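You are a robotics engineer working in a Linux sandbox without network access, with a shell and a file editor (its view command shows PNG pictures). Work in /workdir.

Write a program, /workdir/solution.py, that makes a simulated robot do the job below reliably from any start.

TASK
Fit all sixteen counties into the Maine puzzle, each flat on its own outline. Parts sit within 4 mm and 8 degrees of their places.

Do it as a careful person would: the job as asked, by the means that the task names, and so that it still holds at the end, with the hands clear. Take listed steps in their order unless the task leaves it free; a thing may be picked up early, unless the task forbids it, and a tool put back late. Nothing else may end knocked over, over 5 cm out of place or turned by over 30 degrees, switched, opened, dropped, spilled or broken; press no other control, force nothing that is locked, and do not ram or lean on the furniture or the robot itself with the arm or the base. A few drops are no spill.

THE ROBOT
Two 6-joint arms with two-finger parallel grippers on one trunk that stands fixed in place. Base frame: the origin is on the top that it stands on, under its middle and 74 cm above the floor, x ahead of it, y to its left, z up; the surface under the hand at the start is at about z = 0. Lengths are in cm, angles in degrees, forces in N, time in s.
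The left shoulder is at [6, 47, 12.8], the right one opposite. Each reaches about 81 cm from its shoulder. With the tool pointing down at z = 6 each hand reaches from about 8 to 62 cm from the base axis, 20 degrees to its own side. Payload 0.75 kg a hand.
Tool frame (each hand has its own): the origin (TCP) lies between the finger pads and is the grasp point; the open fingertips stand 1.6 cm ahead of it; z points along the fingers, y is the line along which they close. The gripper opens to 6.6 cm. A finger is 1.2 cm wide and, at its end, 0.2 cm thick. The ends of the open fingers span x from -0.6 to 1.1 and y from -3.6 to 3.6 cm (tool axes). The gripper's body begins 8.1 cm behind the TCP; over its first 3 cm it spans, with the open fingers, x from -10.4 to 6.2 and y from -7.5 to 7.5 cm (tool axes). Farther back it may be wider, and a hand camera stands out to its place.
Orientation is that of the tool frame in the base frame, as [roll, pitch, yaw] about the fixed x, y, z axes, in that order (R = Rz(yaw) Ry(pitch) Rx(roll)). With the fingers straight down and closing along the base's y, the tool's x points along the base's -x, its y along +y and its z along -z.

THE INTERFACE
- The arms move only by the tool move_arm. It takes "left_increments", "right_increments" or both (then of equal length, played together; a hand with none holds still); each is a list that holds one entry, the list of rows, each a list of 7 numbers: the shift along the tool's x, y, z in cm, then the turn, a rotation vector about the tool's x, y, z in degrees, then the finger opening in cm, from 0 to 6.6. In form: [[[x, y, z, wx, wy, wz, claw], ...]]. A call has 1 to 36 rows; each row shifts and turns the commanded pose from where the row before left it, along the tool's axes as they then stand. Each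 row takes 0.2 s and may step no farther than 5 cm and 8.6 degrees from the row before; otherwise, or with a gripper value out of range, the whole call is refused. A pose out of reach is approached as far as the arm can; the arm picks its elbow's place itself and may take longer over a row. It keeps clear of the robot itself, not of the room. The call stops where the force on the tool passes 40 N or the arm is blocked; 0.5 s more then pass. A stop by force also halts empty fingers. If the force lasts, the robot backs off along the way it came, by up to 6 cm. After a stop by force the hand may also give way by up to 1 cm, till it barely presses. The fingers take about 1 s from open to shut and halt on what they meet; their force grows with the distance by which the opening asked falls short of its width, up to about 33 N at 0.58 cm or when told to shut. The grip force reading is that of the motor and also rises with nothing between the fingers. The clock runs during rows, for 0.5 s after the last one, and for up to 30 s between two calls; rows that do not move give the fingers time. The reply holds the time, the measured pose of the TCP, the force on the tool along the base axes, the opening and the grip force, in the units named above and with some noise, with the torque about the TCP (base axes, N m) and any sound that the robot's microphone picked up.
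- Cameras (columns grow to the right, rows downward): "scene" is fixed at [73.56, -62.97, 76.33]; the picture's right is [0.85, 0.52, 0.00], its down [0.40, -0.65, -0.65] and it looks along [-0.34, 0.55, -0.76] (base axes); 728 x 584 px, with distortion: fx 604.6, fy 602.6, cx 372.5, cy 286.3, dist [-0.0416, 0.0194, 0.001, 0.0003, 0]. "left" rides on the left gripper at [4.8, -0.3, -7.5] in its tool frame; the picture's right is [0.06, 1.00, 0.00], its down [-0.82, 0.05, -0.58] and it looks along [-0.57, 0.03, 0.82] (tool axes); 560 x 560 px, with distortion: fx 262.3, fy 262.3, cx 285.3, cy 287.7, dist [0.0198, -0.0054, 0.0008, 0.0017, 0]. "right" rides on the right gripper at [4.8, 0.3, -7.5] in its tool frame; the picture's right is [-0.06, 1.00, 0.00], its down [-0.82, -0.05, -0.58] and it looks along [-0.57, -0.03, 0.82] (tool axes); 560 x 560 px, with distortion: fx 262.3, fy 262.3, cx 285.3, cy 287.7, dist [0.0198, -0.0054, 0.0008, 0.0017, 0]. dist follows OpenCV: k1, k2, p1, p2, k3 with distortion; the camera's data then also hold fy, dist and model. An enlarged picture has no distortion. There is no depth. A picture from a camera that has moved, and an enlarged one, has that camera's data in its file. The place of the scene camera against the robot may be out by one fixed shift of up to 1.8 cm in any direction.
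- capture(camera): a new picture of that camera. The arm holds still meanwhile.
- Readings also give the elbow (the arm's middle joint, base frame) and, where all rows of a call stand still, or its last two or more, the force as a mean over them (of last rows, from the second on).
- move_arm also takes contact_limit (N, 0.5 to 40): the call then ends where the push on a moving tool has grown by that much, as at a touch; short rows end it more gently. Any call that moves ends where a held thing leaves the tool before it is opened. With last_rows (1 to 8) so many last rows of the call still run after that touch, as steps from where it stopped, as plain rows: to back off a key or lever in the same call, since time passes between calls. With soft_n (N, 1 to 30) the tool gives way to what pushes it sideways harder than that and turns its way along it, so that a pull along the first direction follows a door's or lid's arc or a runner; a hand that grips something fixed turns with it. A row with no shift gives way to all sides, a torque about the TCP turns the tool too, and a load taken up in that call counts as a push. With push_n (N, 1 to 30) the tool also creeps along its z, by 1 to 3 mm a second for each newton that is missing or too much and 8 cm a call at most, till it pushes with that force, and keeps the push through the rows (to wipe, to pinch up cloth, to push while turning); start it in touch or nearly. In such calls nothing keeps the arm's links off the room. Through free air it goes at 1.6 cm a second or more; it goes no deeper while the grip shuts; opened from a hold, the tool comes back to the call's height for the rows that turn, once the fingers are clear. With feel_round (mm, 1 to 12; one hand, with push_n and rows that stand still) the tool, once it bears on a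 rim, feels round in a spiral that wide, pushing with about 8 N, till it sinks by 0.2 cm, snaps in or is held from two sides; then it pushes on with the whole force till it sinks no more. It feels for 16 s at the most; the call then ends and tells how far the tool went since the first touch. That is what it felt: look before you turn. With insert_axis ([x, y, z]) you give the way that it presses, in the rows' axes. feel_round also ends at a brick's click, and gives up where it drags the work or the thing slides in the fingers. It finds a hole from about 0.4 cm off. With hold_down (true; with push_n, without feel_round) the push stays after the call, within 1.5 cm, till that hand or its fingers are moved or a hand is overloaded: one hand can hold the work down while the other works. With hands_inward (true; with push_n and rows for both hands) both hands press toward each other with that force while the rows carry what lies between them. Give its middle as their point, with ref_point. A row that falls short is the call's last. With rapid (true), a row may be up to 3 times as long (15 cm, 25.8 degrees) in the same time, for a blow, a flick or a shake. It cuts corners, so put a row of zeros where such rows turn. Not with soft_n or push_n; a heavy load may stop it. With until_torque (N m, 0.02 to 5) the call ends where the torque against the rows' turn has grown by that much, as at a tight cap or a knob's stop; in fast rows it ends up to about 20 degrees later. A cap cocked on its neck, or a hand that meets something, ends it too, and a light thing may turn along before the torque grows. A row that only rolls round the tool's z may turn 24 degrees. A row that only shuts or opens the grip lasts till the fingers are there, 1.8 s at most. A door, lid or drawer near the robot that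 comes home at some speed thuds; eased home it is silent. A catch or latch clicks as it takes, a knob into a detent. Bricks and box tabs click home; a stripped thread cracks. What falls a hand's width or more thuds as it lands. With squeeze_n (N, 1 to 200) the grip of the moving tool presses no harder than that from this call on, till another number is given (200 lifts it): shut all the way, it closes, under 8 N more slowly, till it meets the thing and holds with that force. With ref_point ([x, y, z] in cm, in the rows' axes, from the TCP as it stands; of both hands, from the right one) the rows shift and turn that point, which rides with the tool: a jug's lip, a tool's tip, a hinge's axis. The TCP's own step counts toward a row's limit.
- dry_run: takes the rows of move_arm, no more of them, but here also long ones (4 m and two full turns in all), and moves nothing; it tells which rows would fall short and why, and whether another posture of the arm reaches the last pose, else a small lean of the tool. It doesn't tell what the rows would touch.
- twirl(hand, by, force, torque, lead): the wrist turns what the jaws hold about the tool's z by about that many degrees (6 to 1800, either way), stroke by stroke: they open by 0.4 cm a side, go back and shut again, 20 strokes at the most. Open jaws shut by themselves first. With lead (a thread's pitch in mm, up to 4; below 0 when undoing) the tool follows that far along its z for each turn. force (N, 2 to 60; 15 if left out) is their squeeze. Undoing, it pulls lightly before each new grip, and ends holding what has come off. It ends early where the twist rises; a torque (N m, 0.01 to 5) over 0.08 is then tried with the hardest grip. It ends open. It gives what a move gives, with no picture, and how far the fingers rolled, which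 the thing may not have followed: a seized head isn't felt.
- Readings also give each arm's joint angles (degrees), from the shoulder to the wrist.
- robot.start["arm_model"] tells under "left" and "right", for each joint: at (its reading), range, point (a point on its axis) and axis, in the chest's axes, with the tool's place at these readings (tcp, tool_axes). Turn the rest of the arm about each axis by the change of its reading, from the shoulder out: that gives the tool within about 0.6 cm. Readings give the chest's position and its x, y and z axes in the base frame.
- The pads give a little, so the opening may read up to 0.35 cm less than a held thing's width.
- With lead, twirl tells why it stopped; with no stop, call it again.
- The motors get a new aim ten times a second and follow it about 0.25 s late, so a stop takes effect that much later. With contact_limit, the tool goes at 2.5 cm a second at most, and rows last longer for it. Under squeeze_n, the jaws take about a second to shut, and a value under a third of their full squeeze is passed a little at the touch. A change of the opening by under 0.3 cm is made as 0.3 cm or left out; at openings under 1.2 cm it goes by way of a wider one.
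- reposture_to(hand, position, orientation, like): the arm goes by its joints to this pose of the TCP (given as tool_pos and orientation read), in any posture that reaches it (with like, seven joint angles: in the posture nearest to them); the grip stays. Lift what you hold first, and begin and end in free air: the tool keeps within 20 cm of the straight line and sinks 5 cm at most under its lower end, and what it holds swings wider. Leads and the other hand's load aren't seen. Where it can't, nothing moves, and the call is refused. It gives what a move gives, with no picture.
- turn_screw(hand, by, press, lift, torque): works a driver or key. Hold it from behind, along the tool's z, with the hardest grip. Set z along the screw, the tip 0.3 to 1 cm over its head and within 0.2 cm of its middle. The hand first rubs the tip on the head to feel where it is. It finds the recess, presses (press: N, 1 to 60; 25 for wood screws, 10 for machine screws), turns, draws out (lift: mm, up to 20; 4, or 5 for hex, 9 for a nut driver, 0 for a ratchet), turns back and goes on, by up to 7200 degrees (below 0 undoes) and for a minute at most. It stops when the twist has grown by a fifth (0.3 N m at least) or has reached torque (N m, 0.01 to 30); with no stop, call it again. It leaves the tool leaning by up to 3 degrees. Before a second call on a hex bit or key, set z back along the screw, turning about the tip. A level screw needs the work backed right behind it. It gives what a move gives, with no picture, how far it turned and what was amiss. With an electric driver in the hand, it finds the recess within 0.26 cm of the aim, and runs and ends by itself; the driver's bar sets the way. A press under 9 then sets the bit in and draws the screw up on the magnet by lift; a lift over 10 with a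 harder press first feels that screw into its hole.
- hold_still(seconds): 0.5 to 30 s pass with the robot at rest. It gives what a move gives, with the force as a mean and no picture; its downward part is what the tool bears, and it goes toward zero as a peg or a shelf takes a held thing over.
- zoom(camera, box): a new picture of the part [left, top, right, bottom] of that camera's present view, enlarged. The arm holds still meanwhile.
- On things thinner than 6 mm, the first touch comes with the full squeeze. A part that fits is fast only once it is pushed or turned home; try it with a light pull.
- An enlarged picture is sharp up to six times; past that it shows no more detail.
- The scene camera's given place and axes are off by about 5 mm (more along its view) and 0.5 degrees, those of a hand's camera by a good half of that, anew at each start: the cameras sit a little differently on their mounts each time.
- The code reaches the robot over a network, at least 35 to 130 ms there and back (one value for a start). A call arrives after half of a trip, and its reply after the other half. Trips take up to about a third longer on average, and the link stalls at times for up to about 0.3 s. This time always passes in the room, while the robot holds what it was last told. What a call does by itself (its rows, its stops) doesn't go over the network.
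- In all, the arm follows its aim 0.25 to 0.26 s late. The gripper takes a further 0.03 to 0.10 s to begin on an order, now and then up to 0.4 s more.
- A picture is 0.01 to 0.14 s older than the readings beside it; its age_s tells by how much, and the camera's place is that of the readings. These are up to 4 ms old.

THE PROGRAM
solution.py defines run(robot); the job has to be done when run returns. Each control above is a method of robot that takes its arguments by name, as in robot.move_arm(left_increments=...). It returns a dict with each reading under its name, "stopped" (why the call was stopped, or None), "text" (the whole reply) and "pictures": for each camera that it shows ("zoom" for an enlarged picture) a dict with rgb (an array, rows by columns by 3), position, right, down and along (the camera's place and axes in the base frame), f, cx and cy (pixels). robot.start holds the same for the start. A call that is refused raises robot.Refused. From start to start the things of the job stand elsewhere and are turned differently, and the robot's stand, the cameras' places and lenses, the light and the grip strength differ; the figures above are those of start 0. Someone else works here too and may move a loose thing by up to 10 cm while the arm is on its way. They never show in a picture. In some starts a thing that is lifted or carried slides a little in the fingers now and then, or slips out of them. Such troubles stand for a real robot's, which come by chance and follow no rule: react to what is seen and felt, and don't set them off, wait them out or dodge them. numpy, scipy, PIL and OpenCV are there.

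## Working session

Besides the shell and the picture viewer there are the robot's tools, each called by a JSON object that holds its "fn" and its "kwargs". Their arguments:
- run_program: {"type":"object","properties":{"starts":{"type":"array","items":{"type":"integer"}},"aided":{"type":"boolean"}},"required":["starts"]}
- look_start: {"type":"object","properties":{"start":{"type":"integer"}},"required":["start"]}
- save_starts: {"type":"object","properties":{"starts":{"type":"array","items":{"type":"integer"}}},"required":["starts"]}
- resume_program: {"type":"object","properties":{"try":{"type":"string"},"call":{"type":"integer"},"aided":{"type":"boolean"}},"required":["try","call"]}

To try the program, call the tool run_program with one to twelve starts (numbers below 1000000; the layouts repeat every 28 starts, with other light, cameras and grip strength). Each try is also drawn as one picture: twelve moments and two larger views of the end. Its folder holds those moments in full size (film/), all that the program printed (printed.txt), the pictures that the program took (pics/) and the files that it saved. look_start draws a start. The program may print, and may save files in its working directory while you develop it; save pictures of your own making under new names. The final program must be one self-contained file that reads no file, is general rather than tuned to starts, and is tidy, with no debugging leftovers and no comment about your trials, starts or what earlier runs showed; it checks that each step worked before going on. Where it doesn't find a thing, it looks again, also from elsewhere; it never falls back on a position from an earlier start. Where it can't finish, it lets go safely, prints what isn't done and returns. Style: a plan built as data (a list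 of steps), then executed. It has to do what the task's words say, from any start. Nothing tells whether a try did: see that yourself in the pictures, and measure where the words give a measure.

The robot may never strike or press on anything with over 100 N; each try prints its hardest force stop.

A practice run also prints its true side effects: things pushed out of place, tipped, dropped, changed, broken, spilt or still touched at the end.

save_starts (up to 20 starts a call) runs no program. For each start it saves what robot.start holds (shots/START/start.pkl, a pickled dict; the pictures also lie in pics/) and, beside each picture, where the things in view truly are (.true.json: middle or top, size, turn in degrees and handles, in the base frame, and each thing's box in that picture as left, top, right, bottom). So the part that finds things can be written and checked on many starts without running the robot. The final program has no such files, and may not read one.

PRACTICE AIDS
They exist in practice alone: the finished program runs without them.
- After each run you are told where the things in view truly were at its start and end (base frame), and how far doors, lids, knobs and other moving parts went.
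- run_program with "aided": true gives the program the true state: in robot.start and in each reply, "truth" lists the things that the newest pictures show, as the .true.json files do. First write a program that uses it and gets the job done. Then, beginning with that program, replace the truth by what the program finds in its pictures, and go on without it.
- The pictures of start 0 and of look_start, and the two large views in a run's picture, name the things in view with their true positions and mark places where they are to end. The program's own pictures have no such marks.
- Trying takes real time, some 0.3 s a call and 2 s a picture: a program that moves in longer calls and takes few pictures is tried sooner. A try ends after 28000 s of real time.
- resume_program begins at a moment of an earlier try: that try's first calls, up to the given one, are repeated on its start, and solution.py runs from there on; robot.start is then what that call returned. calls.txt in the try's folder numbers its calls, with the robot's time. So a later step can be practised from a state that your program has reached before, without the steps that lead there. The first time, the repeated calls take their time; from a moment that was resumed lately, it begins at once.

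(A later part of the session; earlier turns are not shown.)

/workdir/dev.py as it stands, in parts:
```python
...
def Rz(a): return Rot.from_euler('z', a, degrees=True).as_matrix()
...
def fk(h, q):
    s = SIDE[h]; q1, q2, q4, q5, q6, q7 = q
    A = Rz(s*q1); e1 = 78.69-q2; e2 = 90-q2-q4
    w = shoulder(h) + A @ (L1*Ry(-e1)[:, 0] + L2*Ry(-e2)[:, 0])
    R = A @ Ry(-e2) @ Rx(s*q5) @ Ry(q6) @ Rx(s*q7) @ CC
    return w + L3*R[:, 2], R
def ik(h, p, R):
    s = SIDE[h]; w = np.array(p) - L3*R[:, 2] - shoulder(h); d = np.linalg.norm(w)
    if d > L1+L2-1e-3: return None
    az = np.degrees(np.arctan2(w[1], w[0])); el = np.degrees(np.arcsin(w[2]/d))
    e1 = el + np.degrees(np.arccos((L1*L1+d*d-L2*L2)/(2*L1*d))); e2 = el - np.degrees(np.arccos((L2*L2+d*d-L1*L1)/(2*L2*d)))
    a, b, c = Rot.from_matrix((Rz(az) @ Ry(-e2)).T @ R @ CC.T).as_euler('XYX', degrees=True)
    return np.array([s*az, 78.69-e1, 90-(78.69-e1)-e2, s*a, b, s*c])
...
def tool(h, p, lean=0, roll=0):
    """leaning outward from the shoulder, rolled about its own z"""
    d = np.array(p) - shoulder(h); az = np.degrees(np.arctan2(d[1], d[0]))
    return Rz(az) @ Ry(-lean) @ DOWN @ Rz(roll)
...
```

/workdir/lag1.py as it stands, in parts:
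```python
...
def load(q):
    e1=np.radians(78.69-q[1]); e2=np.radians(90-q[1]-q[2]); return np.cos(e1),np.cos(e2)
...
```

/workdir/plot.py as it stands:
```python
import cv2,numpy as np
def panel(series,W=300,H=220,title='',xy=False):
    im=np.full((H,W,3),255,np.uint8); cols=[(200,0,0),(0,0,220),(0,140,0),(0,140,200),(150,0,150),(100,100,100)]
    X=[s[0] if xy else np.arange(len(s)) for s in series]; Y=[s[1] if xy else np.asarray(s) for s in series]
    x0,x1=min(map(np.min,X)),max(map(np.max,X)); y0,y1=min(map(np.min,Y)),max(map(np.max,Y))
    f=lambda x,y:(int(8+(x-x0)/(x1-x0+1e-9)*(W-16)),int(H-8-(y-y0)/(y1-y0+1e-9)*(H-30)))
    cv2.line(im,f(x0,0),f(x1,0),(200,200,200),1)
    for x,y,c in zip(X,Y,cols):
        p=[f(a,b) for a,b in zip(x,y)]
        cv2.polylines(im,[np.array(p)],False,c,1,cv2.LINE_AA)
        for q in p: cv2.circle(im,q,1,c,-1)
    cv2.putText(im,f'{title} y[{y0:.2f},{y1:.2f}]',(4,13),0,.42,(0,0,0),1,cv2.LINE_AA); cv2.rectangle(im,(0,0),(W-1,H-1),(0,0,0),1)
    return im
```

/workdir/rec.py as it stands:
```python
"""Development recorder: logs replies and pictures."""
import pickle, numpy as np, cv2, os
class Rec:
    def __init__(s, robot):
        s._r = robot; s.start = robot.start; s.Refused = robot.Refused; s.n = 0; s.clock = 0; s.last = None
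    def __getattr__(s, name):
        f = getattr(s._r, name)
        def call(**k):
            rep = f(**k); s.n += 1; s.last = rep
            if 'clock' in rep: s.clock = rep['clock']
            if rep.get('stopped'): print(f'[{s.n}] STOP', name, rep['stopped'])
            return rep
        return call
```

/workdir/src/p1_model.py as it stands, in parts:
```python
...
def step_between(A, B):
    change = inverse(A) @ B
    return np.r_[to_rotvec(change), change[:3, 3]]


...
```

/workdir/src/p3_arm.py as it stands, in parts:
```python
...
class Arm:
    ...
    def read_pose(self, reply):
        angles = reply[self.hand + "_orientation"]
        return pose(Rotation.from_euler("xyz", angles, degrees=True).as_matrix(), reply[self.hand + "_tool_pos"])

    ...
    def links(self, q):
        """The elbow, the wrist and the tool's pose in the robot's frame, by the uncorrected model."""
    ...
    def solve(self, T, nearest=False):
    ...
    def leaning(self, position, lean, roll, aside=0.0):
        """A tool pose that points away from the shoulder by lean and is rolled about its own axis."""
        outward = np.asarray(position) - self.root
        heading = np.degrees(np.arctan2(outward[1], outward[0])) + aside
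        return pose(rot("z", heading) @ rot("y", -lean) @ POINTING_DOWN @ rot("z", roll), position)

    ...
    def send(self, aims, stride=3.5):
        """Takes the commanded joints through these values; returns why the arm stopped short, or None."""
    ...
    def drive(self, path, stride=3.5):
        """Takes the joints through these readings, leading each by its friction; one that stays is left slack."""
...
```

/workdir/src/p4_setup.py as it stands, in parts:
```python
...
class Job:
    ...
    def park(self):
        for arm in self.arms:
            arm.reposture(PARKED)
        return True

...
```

{"fn": "run_program", "kwargs": {"starts": [26,72,4]}}

```text
start 26: the program ran to its end; ended at 230 s after 156 calls; force stops 0; side effects: none; picture: runs/014_start26/film.png
truly, at the start (base frame, cm): puzzle frame middle [39.8, 1.4, 1.3], turned 90.0 degrees; aroostook piece middle [48.1, -27.6, 1.9], turned 76.0 degrees; somerset piece middle [41.7, 42.3, 1.9], turned 11.0 degrees; piscataquis piece middle [27.4, -20.0, 1.9], turned -16.0 degrees; penobscot piece middle [38.8, 21.1, 1.9], turned -88.0 degrees; washington piece middle [25.9, -33.1, 1.9], turned -78.0 degrees; oxford piece middle [27.1, 24.7, 1.9], turned 172.0 degrees; franklin piece middle [35.4, -40.7, 1.9], turned -171.0 degrees; hancock piece middle [27.3, 36.9, 1.9], turned -134.0 degrees; kennebec piece middle [52.9, -35.5, 1.9], turned 56.0 degrees; waldo piece middle [14.6, 34.9, 1.3], turned -177.0 degrees; cumberland piece middle [36.1, -17.6, 1.9], turned -4.0 degrees; york piece middle [56.1, 33.2, 1.9], turned -128.0 degrees; androscoggin piece middle [49.1, -15.6, 1.9], turned 160.0 degrees; lincoln piece middle [47.4, 28.5, 1.9], turned 176.0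 degrees; sagadahoc piece middle [35.2, -31.0, 1.9], turned 95.0 degrees
truly, at the end (base frame, cm): puzzle frame middle [39.8, 1.4, 1.3], turned 90.0 degrees; aroostook piece middle [48.1, -27.6, 1.9], turned 76.0 degrees; somerset piece middle [41.7, 42.3, 1.9], turned 11.0 degrees; piscataquis piece middle [27.4, -20.0, 1.9], turned -16.0 degrees; penobscot piece middle [38.8, 21.1, 1.9], turned -88.0 degrees; washington piece middle [25.9, -33.1, 1.9], turned -78.0 degrees; oxford piece middle [27.1, 24.7, 1.9], turned 172.0 degrees; franklin piece middle [35.4, -40.7, 1.9], turned -171.0 degrees; hancock piece middle [27.3, 36.9, 1.9], turned -134.0 degrees; kennebec piece middle [52.9, -35.5, 1.9], turned 56.0 degrees; waldo piece middle [14.6, 34.9, 1.3], turned -177.0 degrees; cumberland piece middle [36.1, -17.6, 1.9], turned -4.0 degrees; york piece middle [56.1, 33.2, 1.9], turned -128.0 degrees; androscoggin piece middle [49.1, -15.6, 1.9], turned 160.0 degrees; lincoln piece middle [47.4, 28.5, 1.9], turned 176.0 degrees; sagadahoc piece middle [35.2, -31.0, 1.9], turned 95.0 degrees
right [ 0.46 -0.68 -0.07 -0.28 -0.25 -0.46]
left [ 0.09 -0.47 -0.17  0.08 -0.16 -0.7 ]
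True
right 592 0.98 [-3.57  0.31 -2.29  0.45  0.71  0.3 ] [1.04 1.   0.94]
right 592 0.99 [-0.16  0.1   0.2  -0.47  0.22  0.09] [1.04 1.   0.94]
right 339 1.0 [ 0.16  0.21  0.12  0.09  0.01 -0.03] [1.04 1.   0.94]
right 448 1.0 [ 0.01 -0.09 -0.02 -0.06  0.03 -0.03] [1.04 1.   0.94]
right 525 1.0 [ 0.12  0.07  0.11 -0.01 -0.01 -0.03] [1.04 1.   0.94]
right 409 1.0 [ 0.02  0.09 -0.04 -0.03  0.02  0.02] [1.04 1.   0.94]
right 171 0.97 [ 0.06  0.01  0.05 -0.05  0.05  0.01] [1.04 1.   0.94]
right 447 0.99 [-0.1  -0.03  0.03  0.03 -0.08  0.04] [1.04 1.   0.94]
[ 0.43 -0.11 -0.34 -1.99 -3.42 -0.84 -0.06  0.29  0.03 -0.67 -0.17 -0.09  0.21  0.21  0.13  0.07  0.47 -0.03]
left 505 1.0 [-2.14  1.83 -2.57 -0.62  0.88  0.06] [0.99 1.   0.98]
left 533 1.0 [ 0.3   0.35 -0.04 -0.03  0.03 -0.1 ] [0.99 1.   0.98]
left 448 1.0 [ 0.07 -0.45 -0.15 -0.11  0.01  0.04] [0.99 1.   0.98]
left 484 0.99 [ 0.16 -0.07 -0.3   0.2   0.04 -0.03] [0.99 1.   0.98]
left 411 1.0 [ 0.21 -0.23 -0.21  0.07  0.   -0.07] [0.99 1.   0.98]
left 448 1.0 [ 0.01 -0.11 -0.01  0.06 -0.    0.01] [0.99 1.   0.98]
left 174 0.99 [ 0.11  0.13 -0.08 -0.02 -0.01 -0.01] [0.99 1.   0.98]
left 339 0.99 [-0.13  0.11  0.09 -0.04 -0.15 -0.03] [0.99 1.   0.98]
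[-0.13  0.66 -0.72  0.08 -1.78  2.98 -0.23 -0.14  0.01 -0.23 -0.4   0.15  0.11  0.19  0.09  0.02  0.17 -0.53]
right 0 xy [1.3 1.8 2.2 1.  1.5 2.4 0.7 0.6 1.1 1.9 1.3 1. ] z [-0.6 -0.8  1.4 -2.5  2.8  2.2  0.6 -0.3 -0.2  1.8  0.9  1.3] rot [0.7 0.4 1.3 0.2 1.  0.8 0.3 0.1 0.1 0.3 0.4 0.3]
right 25 xy [0.4 0.3 0.4 1.4 2.7 1.4 1.2 1.5 0.2 0.8 0.1 3.8] z [ 0.6  0.6  0.7  0.3  3.  -3.1  2.   1.5 -0.4 -0.2  1.   5.9] rot [0.3 0.3 0.2 0.5 0.4 0.8 0.2 0.4 0.8 0.9 1.1 0.5]
right 38 xy [1.8 1.1 0.3 1.3 1.  1.1 2.1 2.1 1.1 0.7 1.1 0.8] z [-1.7 -0.7 -0.1  1.3  0.4  0.4 -1.7  1.7  1.2 -0.8 -0.4 -0.6] rot [0.8 0.2 0.3 0.1 0.5 0.2 0.9 0.2 0.6 0.5 0.5 0.5]
left 0 xy [1.4 1.7 1.3 1.4 2.7 1.7 0.9 0.6 0.9 0.5 2.4 0.9] z [ 1.   0.8  0.7  1.  -0.7 -2.6 -0.5  1.6 -2.1 -0.2 -0.1 -0.4] rot [0.7 0.8 0.4 0.4 0.9 0.3 0.5 0.6 0.2 0.1 0.5 0.4]
left 25 xy [0.4 1.  3.1 1.8 2.  1.3 1.4 3.9 1.  0.8 1.1 1.7] z [-1.7 -1.   1.3  1.   2.1  1.3  1.4  5.   2.5 -0.4 -0.5 -0.7] rot [0.4 0.8 0.8 0.7 0.8 0.8 0.9 0.4 0.5 1.  0.7 1.3]
left 38 xy [0.8 1.5 1.3 0.9 0.7 2.5 1.5 0.5 1.2 1.1 1.4 0.3] z [-1.1  0.3 -1.4 -1.  -0.6  0.2 -0.5  1.8 -1.3 -1.3  0.7 -0.2] rot [0.9 0.2 0.9 0.7 0.6 0.5 0.5 0.7 0.9 1.1 0.5 0.8]

start 72: the program crashed; ended at 91 s after 44 calls; force stops 0; side effects: none; picture: runs/014_start72/film.png
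truly, at the start (base frame, cm): puzzle frame middle [49.1, 1.5, 1.3], turned 91.0 degrees; aroostook piece middle [57.7, -27.4, 1.9], turned 77.0 degrees; somerset piece middle [51.0, 42.8, 1.9], turned -11.0 degrees; piscataquis piece middle [41.9, -20.6, 1.9], turned 105.0 degrees; penobscot piece middle [47.0, 22.1, 1.9], turned -7.0 degrees; washington piece middle [34.0, -35.8, 1.9], turned 12.0 degrees; oxford piece middle [37.2, 37.5, 1.9], turned 155.0 degrees; franklin piece middle [52.2, -38.4, 1.9], turned 65.0 degrees; hancock piece middle [30.4, 26.8, 1.7], turned -70.0 degrees; kennebec piece middle [62.6, -35.3, 1.9], turned 56.0 degrees; waldo piece middle [33.8, 17.9, 1.9], turned -11.0 degrees; cumberland piece middle [52.9, -16.2, 1.9], turned 93.0 degrees; york piece middle [59.6, 29.7, 1.9], turned 54.0 degrees; androscoggin piece middle [60.5, -15.7, 1.9], turned 122.0 degrees; lincoln piece middle [62.4, 21.0, 1.9], turned 47.0 degrees; sagadahoc piece middle [43.1, -40.0, 1.9], turned 100.0 degrees
truly, at the end (base frame, cm): puzzle frame middle [49.1, 1.5, 1.3], turned 91.0 degrees; aroostook piece middle [57.7, -27.4, 1.9], turned 77.0 degrees; somerset piece middle [51.0, 42.8, 1.9], turned -11.0 degrees; piscataquis piece middle [41.9, -20.6, 1.9], turned 105.0 degrees; penobscot piece middle [47.0, 22.1, 1.9], turned -7.0 degrees; washington piece middle [34.0, -35.8, 1.9], turned 12.0 degrees; oxford piece middle [37.2, 37.5, 1.9], turned 155.0 degrees; franklin piece middle [52.2, -38.4, 1.9], turned 65.0 degrees; hancock piece middle [30.4, 26.8, 1.7], turned -70.0 degrees; kennebec piece middle [62.6, -35.3, 1.9], turned 56.0 degrees; waldo piece middle [33.8, 17.9, 1.9], turned -11.0 degrees; cumberland piece middle [52.9,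 -16.2, 1.9], turned 93.0 degrees; york piece middle [59.6, 29.7, 1.9], turned 54.0 degrees; androscoggin piece middle [60.5, -15.7, 1.9], turned 122.0 degrees; lincoln piece middle [62.4, 21.0, 1.9], turned 47.0 degrees; sagadahoc piece middle [43.1, -40.0, 1.9], turned 100.0 degrees
right [ 0.39 -0.58  0.07 -0.02 -0.29 -0.3 ]
left [ 0.56 -0.67  0.05 -0.22 -0.37 -0.27]
True
right 562 1.0 [ 0.04  0.81  2.12 -0.82  0.    0.55] [1.02 1.   0.99]
right 596 1.0 [0.2  0.19 0.01 0.02 0.34 0.14] [1.02 1.   0.99]
right 380 1.0 [ 0.1   0.22 -0.06  0.42  0.09 -0.02] [1.02 1.   0.99]
right 436 1.0 [ 0.01 -0.12 -0.07  0.18 -0.23 -0.04] [1.02 1.   0.99]
right 511 0.99 [ 0.09  0.05  0.1  -0.03 -0.   -0.01] [1.02 1.   0.99]
right 421 0.99 [-0.01  0.01 -0.07  0.02  0.02 -0.01] [1.02 1.   0.99]
right 179 1.0 [ 0.05  0.01  0.05  0.01  0.01 -0.  ] [1.02 1.   0.99]
right 420 0.98 [-0.03  0.03  0.05 -0.01 -0.06 -0.  ] [1.02 1.   0.99]
[-1.24 -0.15  0.04  2.26 -0.01 -0.59  0.1  -0.   -0.08  0.36 -0.28 -0.03  0.24  0.   -0.06  0.28 -0.15  0.65]
left 515 1.0 [-2.47 -3.92  1.59  0.62  0.51  0.65] [0.96 1.   1.06]
left 510 0.99 [-0.23  0.02 -0.26  0.16 -0.18 -0.19] [0.96 1.   1.06]
left 469 1.0 [-0.16 -0.25 -0.12  0.28 -0.04  0.02] [0.96 1.   1.06]
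left 482 1.0 [-0.12 -0.14 -0.15 -0.04 -0.02  0.03] [0.96 1.   1.06]
left 415 1.0 [ 0.09  0.03  0.03  0.01  0.08 -0.04] [0.96 1.   1.06]
left 455 1.0 [ 0.05 -0.15  0.09  0.02  0.01 -0.03] [0.96 1.   1.06]
left 173 1.0 [-0.02  0.08 -0.01 -0.01  0.03  0.04] [0.96 1.   1.06]
left 343 1.0 [ 0.02 -0.12 -0.01  0.01  0.02  0.03] [0.96 1.   1.06]
[-0.27  0.61 -0.21  2.36 -2.56 -4.53 -0.14 -0.37  0.02  0.35  0.07  0.15  0.02 -0.22 -0.15  0.29 -0.01 -0.04]
Traceback (most recent call last):
  File "solution.py", line 20, in run
    a.drive([a.joints_for(lifted(T,6))]); a.drive([a.joints_for(lifted(T,1.5))])
    ~~~~~~~^^^^^^^^^^^^^^^^^^^^^^^^^^^^^
  File "/workdir/src/p3_arm.py", line 226, in drive
    aims.append(q + self.sag(q) + self.bias + self.friction(q) * np.sign(q - before))
                    ~~~~~~~~^^^
  File "/workdir/src/p3_arm.py", line 194, in sag
    shoulder, elbow = self.load(q)
                      ~~~~~~~~~^^^
  File "/workdir/src/p3_arm.py", line 188, in load
    elbow, wrist, tool = self.links(q)
                         ~~~~~~~~~~^^^
  File "/workdir/src/p3_arm.py", line 109, in links
    waist = rot("z", self.side * q[0])
                                 ~^^^
TypeError: 'NoneType' object is not subscriptable

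start 4: the program crashed; ended at 90 s after 44 calls; force stops 0; side effects: none; picture: runs/014_start4/film.png
truly, at the start (base frame, cm): puzzle frame middle [49.5, 7.0, 1.3], turned 90.0 degrees; aroostook piece middle [57.8, -22.0, 1.9], turned 76.0 degrees; somerset piece middle [53.4, 44.3, 1.9], turned 62.0 degrees; piscataquis piece middle [38.4, -15.4, 1.9], turned -127.0 degrees; penobscot piece middle [51.1, 27.9, 1.9], turned 114.0 degrees; washington piece middle [40.4, -26.6, 1.9], turned 125.0 degrees; oxford piece middle [42.0, 36.4, 1.9], turned 93.0 degrees; franklin piece middle [52.1, -33.0, 1.9], turned 64.0 degrees; hancock piece middle [36.3, 44.3, 1.9], turned -162.0 degrees; kennebec piece middle [62.2, -33.9, 1.9], turned -164.0 degrees; waldo piece middle [18.9, 42.1, 1.3], turned 39.0 degrees; cumberland piece middle [53.1, -10.8, 1.9], turned 92.0 degrees; york piece middle [64.6, 38.1, 1.9], turned 16.0 degrees; androscoggin piece middle [60.7, -10.4, 1.9], turned 122.0 degrees; lincoln piece middle [65.2, 26.4, 1.9], turned -165.0 degrees; sagadahoc piece middle [43.0, -34.5, 1.9], turned 99.0 degrees
truly, at the end (base frame, cm): puzzle frame middle [49.5, 7.0, 1.3], turned 90.0 degrees; aroostook piece middle [57.8, -22.0, 1.9], turned 76.0 degrees; somerset piece middle [53.4, 44.3, 1.9], turned 62.0 degrees; piscataquis piece middle [38.4, -15.4, 1.9], turned -127.0 degrees; penobscot piece middle [51.1, 27.9, 1.9], turned 114.0 degrees; washington piece middle [40.4, -26.6, 1.9], turned 125.0 degrees; oxford piece middle [42.0, 36.4, 1.9], turned 93.0 degrees; franklin piece middle [52.1, -33.0, 1.9], turned 64.0 degrees; hancock piece middle [36.3, 44.3, 1.9], turned -162.0 degrees; kennebec piece middle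 [62.2, -33.9, 1.9], turned -164.0 degrees; waldo piece middle [18.9, 42.1, 1.3], turned 39.0 degrees; cumberland piece middle [53.1, -10.8, 1.9], turned 92.0 degrees; york piece middle [64.6, 38.1, 1.9], turned 16.0 degrees; androscoggin piece middle [60.7, -10.4, 1.9], turned 122.0 degrees; lincoln piece middle [65.2, 26.4, 1.9], turned -165.0 degrees; sagadahoc piece middle [43.0, -34.5, 1.9], turned 99.0 degrees
right [ 0.22 -0.62 -0.06 -0.16 -0.12 -0.52]
left [ 0.16 -0.79  0.27  0.06 -0.48 -0.64]
True
right 45 0.07 [-2.31 -1.24 -3.13  0.61 -0.36 -1.17] [0.87 1.   1.07]
right 563 1.0 [-2.67  3.04  1.2   1.76 -1.08  0.27] [1.   1.   1.05]
right 355 1.0 [-0.3  -0.03 -0.24  0.18  0.17  0.23] [1.   1.   1.05]
right 428 1.0 [-0.84  0.14  0.38  0.26 -0.09  0.1 ] [1.   1.   1.05]
right 578 1.0 [ 0.42  0.28  0.13 -0.04  0.2  -0.01] [1.   1.   1.05]
right 431 1.0 [ 0.08  0.26  0.08 -0.12  0.05 -0.01] [1.   1.   1.05]
right 209 0.99 [ 0.12 -0.13  0.02 -0.11 -0.04  0.02] [1.   1.   1.05]
right 434 0.98 [-0.21 -0.01  0.09 -0.05 -0.37 -0.01] [1.   1.   1.05]
[-0.14  0.58 -0.56 -0.12 -4.03 -0.84  0.14  0.08 -0.01 -1.58  1.01  0.18 -0.23 -0.03 -0.06  0.19 -0.14  0.42]
left 597 1.0 [-0.85 -4.15 -0.55  1.14 -0.33 -0.9 ] [1.01 1.   0.99]
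left 504 0.99 [ 0.16  0.09 -0.09  0.12  0.34  0.11] [1.01 1.   0.99]
left 484 1.0 [-0.17 -0.02  0.02 -0.14 -0.16  0.01] [1.01 1.   0.99]
left 492 0.99 [-0.04 -0.01 -0.07 -0.03 -0.01  0.04] [1.01 1.   0.99]
left 396 0.99 [ 0.01 -0.06  0.01  0.08  0.05 -0.03] [1.01 1.   0.99]
left 458 1.0 [-0.01 -0.2  -0.03  0.02  0.   -0.02] [1.01 1.   0.99]
left 161 1.0 [ 0.04  0.11 -0.06 -0.03 -0.01 -0.01] [1.01 1.   0.99]
left 317 1.0 [ 0.05 -0.07  0.01  0.06 -0.    0.  ] [1.01 1.   0.99]
[-1.48  0.03 -0.23  4.84 -0.35 -5.47 -0.19 -0.12  0.09 -0.25  1.38 -0.05  0.01  0.16  0.21 -0.14  0.11  0.01]
Traceback (most recent call last):
  File "solution.py", line 20, in run
    a.drive([a.joints_for(lifted(T,6))]); a.drive([a.joints_for(lifted(T,1.5))])
    ~~~~~~~^^^^^^^^^^^^^^^^^^^^^^^^^^^^^
  File "/workdir/src/p3_arm.py", line 226, in drive
    aims.append(q + self.sag(q) + self.bias + self.friction(q) * np.sign(q - before))
                    ~~~~~~~~^^^
  File "/workdir/src/p3_arm.py", line 194, in sag
    shoulder, elbow = self.load(q)
                      ~~~~~~~~~^^^
  File "/workdir/src/p3_arm.py", line 188, in load
    elbow, wrist, tool = self.links(q)
                         ~~~~~~~~~~^^^
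  File "/workdir/src/p3_arm.py", line 109, in links
    waist = rot("z", self.side * q[0])
                                 ~^^^
TypeError: 'NoneType' object is not subscriptable
```

```bash
cd /workdir && cat > t7.py <<'EOF'
from lib import *
np.set_printoptions(precision=2,floatmode='fixed',sign=' ')
LOG,PICS=pickle.load(open('runs/014_start26/log.pkl','rb'))
for h,q0,a0,q1,a1,txt in LOG[18:52]:
    print('daim',np.clip(a1-a0,-9,9),'dq',np.clip(q1-q0,-9,9),'lead',a1-q1)
print(LOG[30][-1])
EOF
python t7.py; cat lag1.py | head -40; cat runs/008_start4/solution.py
```

```text
daim [-2.89  9.00 -9.00  2.74  9.00  9.00] dq [-2.78  9.00 -9.00  3.11  9.00  9.00] lead [-0.32 -0.59 -1.06  0.01  0.25  0.25]
daim [ 0.95 -1.96  8.30 -0.97 -8.14  0.72] dq [ 0.29 -0.39  7.10 -0.85 -7.67  0.43] lead [ 0.34 -2.15  0.15 -0.12 -0.21  0.53]
daim [-0.27  0.88  3.57  0.75 -3.81  0.15] dq [ 0.07 -0.12  3.94  0.48 -4.11  0.41] lead [-0.00 -1.16 -0.23  0.16  0.09  0.28]
daim [ 0.07 -0.12 -0.42 -0.50 -0.25 -0.84] dq [-0.06  0.09 -0.13 -0.39  0.19 -0.11] lead [ 0.13 -1.37 -0.51  0.04 -0.35 -0.45]
daim [-0.06  0.09 -0.13  0.62 -0.32 -0.15] dq [ 0.02 -0.02 -0.39  0.56 -0.34 -0.24] lead [ 0.05 -1.26 -0.26  0.10 -0.33 -0.36]
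daim [ 0.02  1.00 -0.39 -0.59  0.68  0.78] dq [-0.01  0.49 -0.18 -0.49  0.62  0.25] lead [ 0.08 -0.75 -0.47  0.00 -0.27  0.17]
daim [-0.01 -2.00 -0.18  0.52 -0.12 -0.80] dq [-0.01 -0.42 -0.23  0.50  0.04 -0.35] lead [ 0.08 -2.33 -0.42  0.03 -0.43 -0.28]
daim [-0.01  2.04 -0.23 -0.56  0.33  0.85] dq [ 0.05  0.30 -0.44 -0.44  0.09  0.20] lead [ 0.02 -0.60 -0.20 -0.09 -0.18  0.37]
daim [ 0.05  0.22 -0.42  0.36  0.52  0.06] dq [-0.02  0.17 -0.02  0.30  0.59  0.15] lead [ 0.10 -0.55 -0.60 -0.02 -0.26  0.28]
daim [-0.02  0.27 -0.02 -0.48 -0.39 -0.78] dq [ 0.01  0.35 -0.08 -0.35 -0.02 -0.16] lead [ 0.06 -0.63 -0.54 -0.15 -0.62 -0.34]
daim [ 0.01  0.17 -0.08  0.43 -0.15  0.72] dq [-0.03  0.36 -0.33  0.01 -0.04  0.17] lead [ 0.10 -0.83 -0.29  0.27 -0.74  0.21]
daim [-0.03  0.19 -0.33  0.18  0.34 -0.81] dq [ 0.02  0.01 -0.01  0.45 -0.16 -0.33] lead [ 0.05 -0.64 -0.61 -0.00 -0.23 -0.26]
daim [ 0.02  0.19 -0.01 -0.61  0.28  0.87] dq [-0.01  0.23 -0.25 -0.62  0.57  0.46] lead [ 0.08 -0.69 -0.37  0.00 -0.52  0.15]
daim [-0.01 -0.88 -0.25  0.63 -0.12 -0.92] dq [ 0.00 -0.03 -0.03  0.41 -0.20 -0.34] lead [ 0.07 -1.54 -0.59  0.22 -0.43 -0.43]
daim [ 0.36 -2.80 -9.00 -0.55  9.00  0.82] dq [ 0.15 -2.16 -9.00 -0.38  9.00  0.11] lead [ 0.29 -2.17 -0.68  0.05 -0.29  0.28]
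daim [-9.00 -9.00  9.00  0.42 -9.00  9.00] dq [-9.00 -9.00  9.00  0.47 -9.00  9.00] lead [-0.29 -2.23  0.28 -0.01 -0.59  0.34]
daim [-0.05  3.99  4.74 -0.67 -7.08  0.08] dq [-0.02  2.01  5.49 -0.65 -7.61  0.34] lead [-0.32 -0.26 -0.47 -0.02 -0.06  0.07]
daim [ 0.27  1.48 -0.42  0.45 -1.09 -0.82] dq [-0.01  1.38  0.08  0.26 -1.11 -0.42] lead [-0.04 -0.16 -0.97  0.17 -0.04 -0.33]
daim [-0.01 -0.85  0.08 -0.35 -0.09  0.88] dq [-0.01  0.03 -0.05 -0.12 -0.01  0.07] lead [-0.04 -1.04 -0.83 -0.06 -0.12  0.48]
daim [-0.01  0.03 -0.05  0.41  0.12  0.12] dq [ 0.03  0.02 -0.04  0.11 -0.05  0.06] lead [-0.07 -1.03 -0.85  0.24  0.05  0.54]
daim [ 0.03  0.02 -0.04 -0.39  0.15  0.13] dq [-0.01 -0.06  0.06 -0.18  0.40  0.35] lead [-0.04 -0.95 -0.95  0.03 -0.20  0.32]
daim [-0.01 -0.06  0.06  0.42 -0.62 -0.90] dq [-0.02  0.03 -0.31  0.45 -0.69 -0.49] lead [-0.02 -1.04 -0.58  0.00 -0.13 -0.09]
daim [-0.02  1.07 -0.31 -0.54  0.89  0.84] dq [ 0.00  0.50 -0.11 -0.19  1.05  0.17] lead [-0.05 -0.47 -0.78 -0.35 -0.29  0.58]
daim [ 0.00 -1.97 -0.11 -0.05 -0.51 -0.33] dq [ 0.02 -0.37 -0.09 -0.18 -0.42  0.22] lead [-0.07 -2.07 -0.79 -0.23 -0.38  0.03]
daim [ 0.02  2.06 -0.09  0.34  0.40 -0.25] dq [-0.03  0.41 -0.33  0.02  0.24 -0.07] lead [-0.01 -0.42 -0.55  0.10 -0.22 -0.15]
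daim [-0.03  0.30 -0.33  0.16  0.23 -0.16] dq [ 0.08  0.34  0.03 -0.16  0.13  0.21] lead [-0.12 -0.46 -0.91  0.42 -0.12 -0.52]
daim [ 0.08  0.16  0.03 -0.15 -0.29 -0.11] dq [-0.00  0.34 -0.28  0.10  0.04 -0.36] lead [-0.05 -0.64 -0.61  0.17 -0.46 -0.28]
daim [-0.00 -0.85 -0.28 -0.11  0.46  0.83] dq [-0.03 -0.08 -0.17  0.08  0.50  0.10] lead [-0.02 -1.41 -0.71 -0.02 -0.50  0.46]
daim [-0.03 -1.60  2.00 -0.04 -2.45 -0.33] dq [-0.02 -0.82  1.08  0.25 -2.21 -0.10] lead [-0.03 -2.19  0.21 -0.31 -0.74  0.23]
daim [ 0.25 -3.83 -6.07 -0.13  9.00 -0.44] dq [ 0.00 -3.85 -5.44 -0.13  9.00 -0.00] lead [ 0.22 -2.17 -0.43 -0.31 -0.54 -0.21]
daim [-6.59 -2.69  9.00 -0.03 -9.00 -9.00] dq [-6.05 -2.78  9.00 -0.70 -9.00 -9.00] lead [-0.32 -2.08 -0.10  0.36 -0.48 -0.44]
daim [-0.02  4.95  3.01  0.94 -6.42 -0.19] dq [-0.09  2.95  3.57  1.03 -6.86 -0.36] lead [-0.25 -0.09 -0.67  0.26 -0.04 -0.26]
daim [ 0.20  1.68 -0.42 -0.15 -1.19 -0.13] dq [ 0.04  1.75 -0.00 -0.10 -0.72  0.07] lead [-0.08 -0.16 -1.08  0.21 -0.51 -0.47]
daim [ 0.04 -0.84 -0.00 -0.36 -0.58  0.33] dq [-0.08  0.03  0.10 -0.11 -0.97 -0.37] lead [ 0.03 -1.03 -1.18 -0.04 -0.12  0.24]
clock: 107.6
left_tool_pos: [16.75, 26.66, 21.68]
left_orientation: [-179.8, 15.2, 118.5]
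left_wrist_force: [2.6, -2.8, 2.6]
left_wrist_torque: [-0.09, 0.04, 0.04]
left_width: 6.59
left_grip_force: 0.0
left_joint angles: [62.0, -34.8, 0.0, 124.6, 0.1, 75.0, 0.4]
left_elbow: [0.31, 57.81, 40.79]
right_tool_pos: [32.43, 0.08, 4.14]
right_orientation: [180.0, -4.4, -141.2]
right_wrist_force: [-4.5, -7.4, 0.2]
right_wrist_torque: [0.06, 0.02, 0.02]
right_width: 1.56
right_grip_force: 0.0
right_joint angles: [60.1, 46.4, 0.0, 53.4, 1.6, 84.3, 21.0]
right_elbow: [18.91, -24.59, 29.21]
right joints allow a turn about the tool's z of: [150.0, -190.0]
chest position: [0.01, 0.01, 12.8]
chest axes: [[1.0, 0.0, 0.0], [0.0, 1.0, 0.0], [0.0, 0.0, 1.0]]
from dev import *
from scipy.optimize import least_squares
np.set_printoptions(suppress=True,linewidth=220,precision=2)
def load(q):
    e1=np.radians(78.69-q[1]); e2=np.radians(90-q[1]-q[2]); return np.cos(e1),np.cos(e2)
for run,s in (('006_start12',12),('006_start4',4)):
    log,T=pickle.load(open(f'runs/{run}/log.pkl','rb')); st=pickle.load(open(f'shots/{s}/start.pkl','rb'))
    for h in ('left','right'):
        L=[l for l in log if l['h']==h]; p0,R0=pose(st,h)
        D=[]
        for k,l in enumerate(L):
            q=ik(h,*pose(l['rep'],h)); p,R=l['cmd']
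            if p[2]<14: prev=ik(h,np.r_[p[:2],14],R)
            else: prev=ik(h,np.r_[L[k-1]['cmd'][0][:2],max(14,L[k-1]['cmd'][0][2])],L[k-1]['cmd'][1]) if k else None
            if prev is None: continue
            D.append((q,p,R,ik(h,p,R)-prev))
        def res(x,raw=False):
            E=Rot.from_rotvec(x[:3],degrees=True).as_matrix(); r=[]
            for q,p,R,d in D:
                qc=ik(h,E@(p-p0)+p0+x[3:6],E@R); c1,c2=load(q); ok=np.abs(d)>[1,2.5,1.5,.6,.6,1]
                m=np.sign(d)*x[6:12]; m[1]+=np.sign(d[1])*x[12]*(c1+.6*c2)-x[13]*(c1+.6*c2); m[2]+=-x[14]*c2
                r.append((qc-q-m)*ok)
            return np.array(r) if raw else np.r_[np.ravel(r),x*.02]
        x=least_squares(res,np.zeros(15)).x; r=res(x,True)
        print(run,h,'start',Rot.from_matrix(DOWN@R0.T).as_rotvec(degrees=True),'E',x[:6],'fr',x[6:12],x[12:],'rms',np.sqrt((r**2).sum(0)/np.maximum(1,(r!=0).sum(0))),(r!=0).sum(0))
import sys; sys.path.insert(0, '/workdir')
from dev import *
def run(robot):
    t0 = time.time()
    b = Bot(robot); log = {}
    h = 'left'; p = [42, 12, 9]
    goj(b, h, p, tool(h, p)); q0 = ik(h, *b.cmd[h])
    def seq(name, ds, sub=1):
        L = []
        for d in ds:
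            qa = ik(h, *b.cmd[h]); rows = []; P = b.cmd[h]
            for dd in (d if isinstance(d, list) else [d]):
                for i in range(1, sub+1):
                    N = fk(h, qa+(q0+dd-qa)*i/sub); rows += rows_between(*P, *N, 6.6); P = N
                qa = q0+dd
            rep = robot.move_arm(left_increments=[rows]); b.cmd[h] = P
            L.append((qa-q0, ik(h, *pose(rep, h))-q0, joints(rep, h)-q0, rep[h+'_wrist_force'], pose(rep, h)[0]))
        log[name] = L
    e = np.eye(6)
    seq('waist', [e[0]*a for a in np.r_[np.arange(.04, 1.21, .04), np.arange(1.16, 0, -.04)]])
    seq('shoulder', [e[1]*a for a in np.r_[np.arange(-.1, -2, -.1), np.arange(-2, .5, .1)]])
    seq('repeat', [e[0]*a for a in [1, 0]*6], 4)
    seq('back', [[e[0]*(a-.3), e[0]*a] for a in np.arange(.4, 1.2, .05)])
    pickle.dump(log, open('log.pkl', 'wb'))
    print(time.time()-t0)
```

```bash
cd /workdir && cat > t8.py <<'EOF'
import pickle,numpy as np,cv2
from plot import panel
log=pickle.load(open('runs/008_start4/log.pkl','rb'))
rows=[]
for n,L in log.items():
    c=np.array([l[0] for l in L]); q=np.array([l[1] for l in L])
    rows.append(np.hstack([panel([c[:,j],q[:,j]],300,200,f'{n} j{j}') for j in range(6)]))
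cv2.imwrite('view/a.png',np.vstack(rows))
EOF
python t8.py; cat runs/007_start4/solution.py
```

```text
import sys; sys.path.insert(0, '/workdir')
from dev import *
def run(robot):
    t0 = time.time()
    b = Bot(robot); rng = np.random.default_rng(0); log = []
    for h, p, lean, roll in (('left', [45, 8, 9], 0, 0), ('left', [58, 3, 12], 38, 165), ('right', [30, -35, 9], 0, 60)):
        if h == 'right': goj(b, 'left', [25, 40, 25], tool('left', [25, 40, 25]))
        goj(b, h, np.add(p, [-3, 0, 3]), tool(h, p, lean, roll)); goj(b, h, p, tool(h, p, lean, roll))
        q0 = ik(h, *b.cmd[h]); A = np.array([.8, 1.6, 1.6, 1., 1., 1.]); L = []
        seq = list(np.r_[np.linspace(0, 1, 9)[1:], np.linspace(1, -1, 17)[1:], np.linspace(-1, 0, 9)[1:]][:, None]*A*[1, 1, -1, 1, 1, 1])
        seq += [A*rng.uniform(-1, 1, 6) for i in range(30)]
        for k, d in enumerate(seq):
            rep = b.go(h, *fk(h, q0+d), quiet=True)
            L.append((q0+d, ik(h, *pose(rep, h)), rep[h+'_wrist_force'], rep['clock']))
            if k % 10 == 9:
                rep = robot.hold_still(seconds=1.5); L.append((q0+d, ik(h, *pose(rep, h)), rep[h+'_wrist_force'], rep['clock']))
        log.append(L)
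    h = 'right'; pics = []
    for h in ('left', 'right'):
        p = [22, 25*-SIDE[h], 10]; goj(b, h, [22, 25*-SIDE[h], 18], tool(h, p)); goj(b, h, p, tool(h, p))
        for c in (6.6, 4, 2, 1.2, 0):
            rep = b.go(h, *b.cmd[h], claw=c, wait=6, quiet=True)
            pics.append((h, rep[h+'_width'], robot.capture(camera=h)['pictures'][h], robot.zoom(camera=h, box=[170, 150, 400, 380])['pictures']['zoom']))
    pickle.dump((log, pics), open('log.pkl', 'wb'))
    print(time.time()-t0)
```

View /workdir/view/a.png

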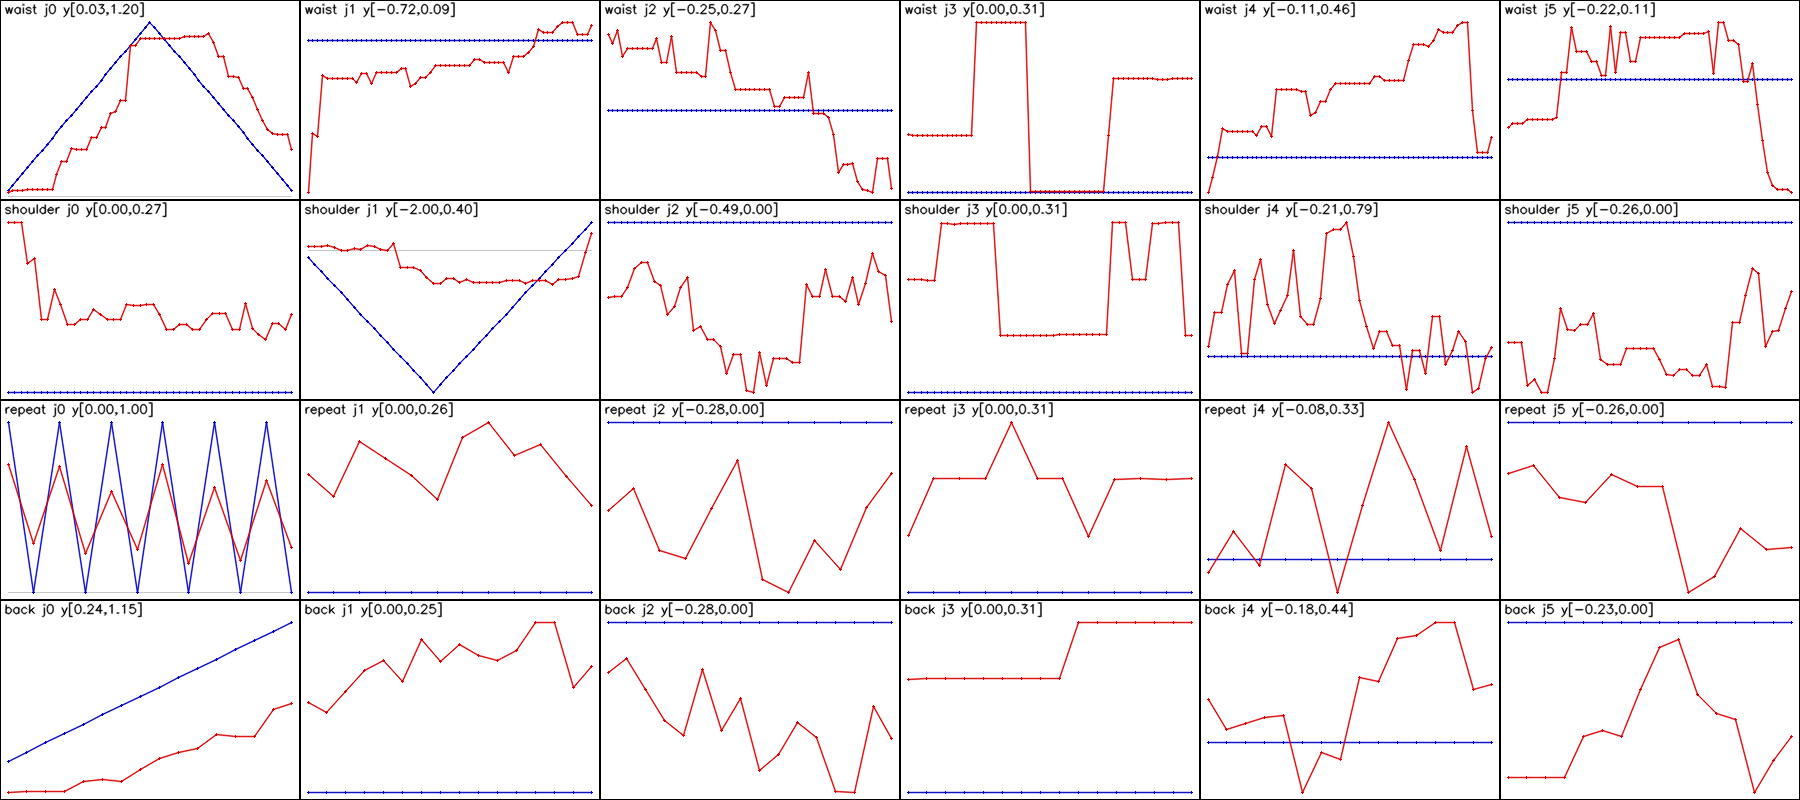

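```bash
cd /workdir && cat > t8.py <<'EOF'
import pickle,numpy as np,cv2
from plot import panel
from dev import *
np.set_printoptions(suppress=True,precision=2,linewidth=200)
log=pickle.load(open('runs/008_start4/log.pkl','rb'))
rows=[]
p=[42,12,9]; q0=ik('left',p,tool('left',p)); A=Rz(-q0[0])
for n,L in log.items():
    c=np.array([l[0] for l in L]); q=np.array([l[1] for l in L]); qr=np.array([l[2] for l in L])
    X=[]
    for a,b in zip(c,q):
        pa,Ra=fk('left',q0+a); pb,Rb=fk('left',q0+b); X.append(np.r_[A.T@(pb-pa)*10,A.T@Rot.from_matrix(Rb@Ra.T).as_rotvec(degrees=True)])
    X=np.array(X); d=np.diff(q,axis=0); print(n,'dq sd',d.std(0),'read',np.diff(qr,axis=0).std(0),'cart',np.diff(X,axis=0).std(0)); print(np.corrcoef(d[:,[1,2,4]].T)[[0,0,1],[1,2,2]])
    rows.append(np.hstack([panel([X[:,j]],300,200,f'{n} {"radial tang z rx ry rz".split()[j]}') for j in range(6)]))
cv2.imwrite('view/a.png',np.vstack(rows))
EOF
python t8.py
```

```text
waist dq sd [0.07 0.06 0.05 0.05 0.05 0.04] read [0.07 0.05 0.03 0.05 0.06 0.03] cart [0.2  0.45 0.4  0.05 0.07 0.08]
[-0.6   0.41 -0.49]
shoulder dq sd [0.02 0.09 0.07 0.06 0.19 0.03] read [0.02 0.08 0.05 0.05 0.2  0.03] cart [0.63 0.28 0.91 0.06 0.23 0.04]
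[-0.35  0.29 -0.42]
repeat dq sd [0.45 0.05 0.09 0.07 0.18 0.06] read [0.45 0.   0.   0.07 0.17 0.08] cart [0.64 4.74 0.16 0.07 0.17 0.57]
[-0.94  0.2  -0.28]
back dq sd [0.04 0.04 0.07 0.03 0.14 0.04] read [0.05 0.   0.04 0.02 0.1  0.04] cart [0.31 0.37 0.14 0.02 0.11 0.04]
[-0.93  0.69 -0.79]
```

View /workdir/view/a.png

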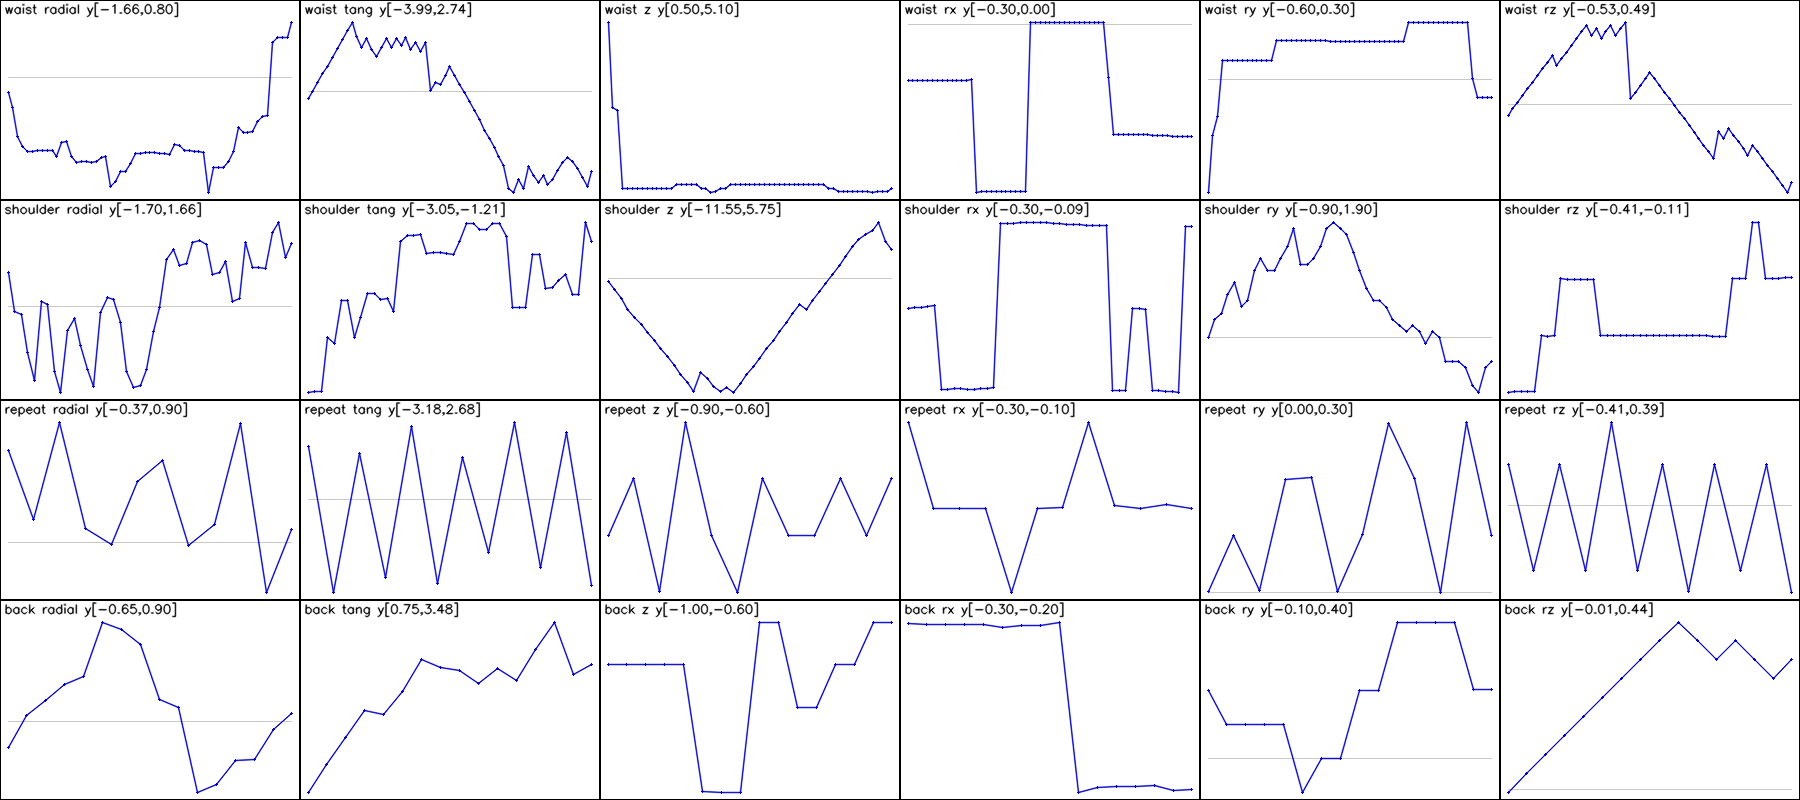

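```bash
cd /workdir && cat > solution.py <<'EOF'
import sys; sys.path.insert(0,'/workdir')
from lib import *
from rec import Rec
def run(robot):
    r=Rec(robot); job=Job(r); LOG={}
    job.park(); a=job.arms[1]; h='left'
    q0=a.solve(a.leaning((42,12,9),10,20)); a.drive([q0]); e=np.eye(6)
    a.send([q0+[0,-.7,-.2,0,0,0]]); q0=a.aim.copy()
    def seq(name,ds,still=1):
        L=[]
        for d in ds:
            ds_=d if isinstance(d,list) else [d]; rows=[]
            for x in ds_:
                s=step_between(a.links(a.aim)[2],a.links(q0+x)[2]); rows.append([*map(float,s[3:]),*map(float,s[:3]),6.6]); a.aim=q0+x
            rep=r.move_arm(left_increments=[rows+[[0]*6+[6.6]]*still])
            L.append((a.aim-q0,np.delete(rep[h+'_joint angles'],2)-q0,a.read_pose(rep),rep[h+'_wrist_force']))
        LOG[name]=L
    alt=lambda j,s,n=24:[e[j]*s*(k%2) for k in range(1,n+1)]
    seq('zero',alt(0,0,10))
    for j,s in ((5,.02),(5,.3),(0,.003),(0,.02),(0,.1),(1,.003),(1,.02),(1,.1),(1,.5),(4,.01),(4,.05)): seq(f'j{j} {s}',alt(j,s))
    seq('j0 .02x8',[[e[0]*.02*(k%2) for k in range(1,9)]]*24)
    seq('j4 ramp',[e[4]*x for x in np.r_[np.arange(.05,1.01,.05),np.arange(.95,-.01,-.05)]])
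    seq('j3 ramp',[e[3]*x for x in np.r_[np.arange(.05,1.01,.05),np.arange(.95,-.01,-.05)]])
    seq('j2 ramp',[e[2]*x for x in np.r_[np.arange(.1,1.51,.1),np.arange(1.4,-1.01,-.1)]])
    pickle.dump((q0,LOG),open('log.pkl','wb'))
EOF
```

```text
(no output)
```

{"fn": "run_program", "kwargs": {"starts": [26]}}

```text
start 26: the program ran to its end; ended at 472 s after 422 calls; force stops 0; side effects: none; picture: runs/015_start26/film.png
truly, at the start (base frame, cm): puzzle frame middle [39.8, 1.4, 1.3], turned 90.0 degrees; aroostook piece middle [48.1, -27.6, 1.9], turned 76.0 degrees; somerset piece middle [41.7, 42.3, 1.9], turned 11.0 degrees; piscataquis piece middle [27.4, -20.0, 1.9], turned -16.0 degrees; penobscot piece middle [38.8, 21.1, 1.9], turned -88.0 degrees; washington piece middle [25.9, -33.1, 1.9], turned -78.0 degrees; oxford piece middle [27.1, 24.7, 1.9], turned 172.0 degrees; franklin piece middle [35.4, -40.7, 1.9], turned -171.0 degrees; hancock piece middle [27.3, 36.9, 1.9], turned -134.0 degrees; kennebec piece middle [52.9, -35.5, 1.9], turned 56.0 degrees; waldo piece middle [14.6, 34.9, 1.3], turned -177.0 degrees; cumberland piece middle [36.1, -17.6, 1.9], turned -4.0 degrees; york piece middle [56.1, 33.2, 1.9], turned -128.0 degrees; androscoggin piece middle [49.1, -15.6, 1.9], turned 160.0 degrees; lincoln piece middle [47.4, 28.5, 1.9], turned 176.0 degrees; sagadahoc piece middle [35.2, -31.0, 1.9], turned 95.0 degrees
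truly, at the end (base frame, cm): puzzle frame middle [42.8, 1.8, 1.3], turned 90.0 degrees; aroostook piece middle [48.1, -27.6, 1.9], turned 76.0 degrees; somerset piece middle [41.7, 42.3, 1.9], turned 11.0 degrees; piscataquis piece middle [27.4, -20.0, 1.9], turned -16.0 degrees; penobscot piece middle [38.8, 21.1, 1.9], turned -88.0 degrees; washington piece middle [25.9, -33.1, 1.9], turned -78.0 degrees; oxford piece middle [27.1, 24.7, 1.9], turned 172.0 degrees; franklin piece middle [35.4, -40.7, 1.9], turned -171.0 degrees; hancock piece middle [27.3, 36.9, 1.9], turned -134.0 degrees; kennebec piece middle [52.9, -35.5, 1.9], turned 56.0 degrees; waldo piece middle [14.6, 34.9, 1.3], turned -177.0 degrees; cumberland piece middle [36.1, -17.6, 1.9], turned -4.0 degrees; york piece middle [56.1, 33.2, 1.9], turned -128.0 degrees; androscoggin piece middle [49.1, -15.6, 1.9], turned 160.0 degrees; lincoln piece middle [47.4, 28.5, 1.9], turned 176.0 degrees; sagadahoc piece middle [35.2, -31.0, 1.9], turned 95.0 degrees
```

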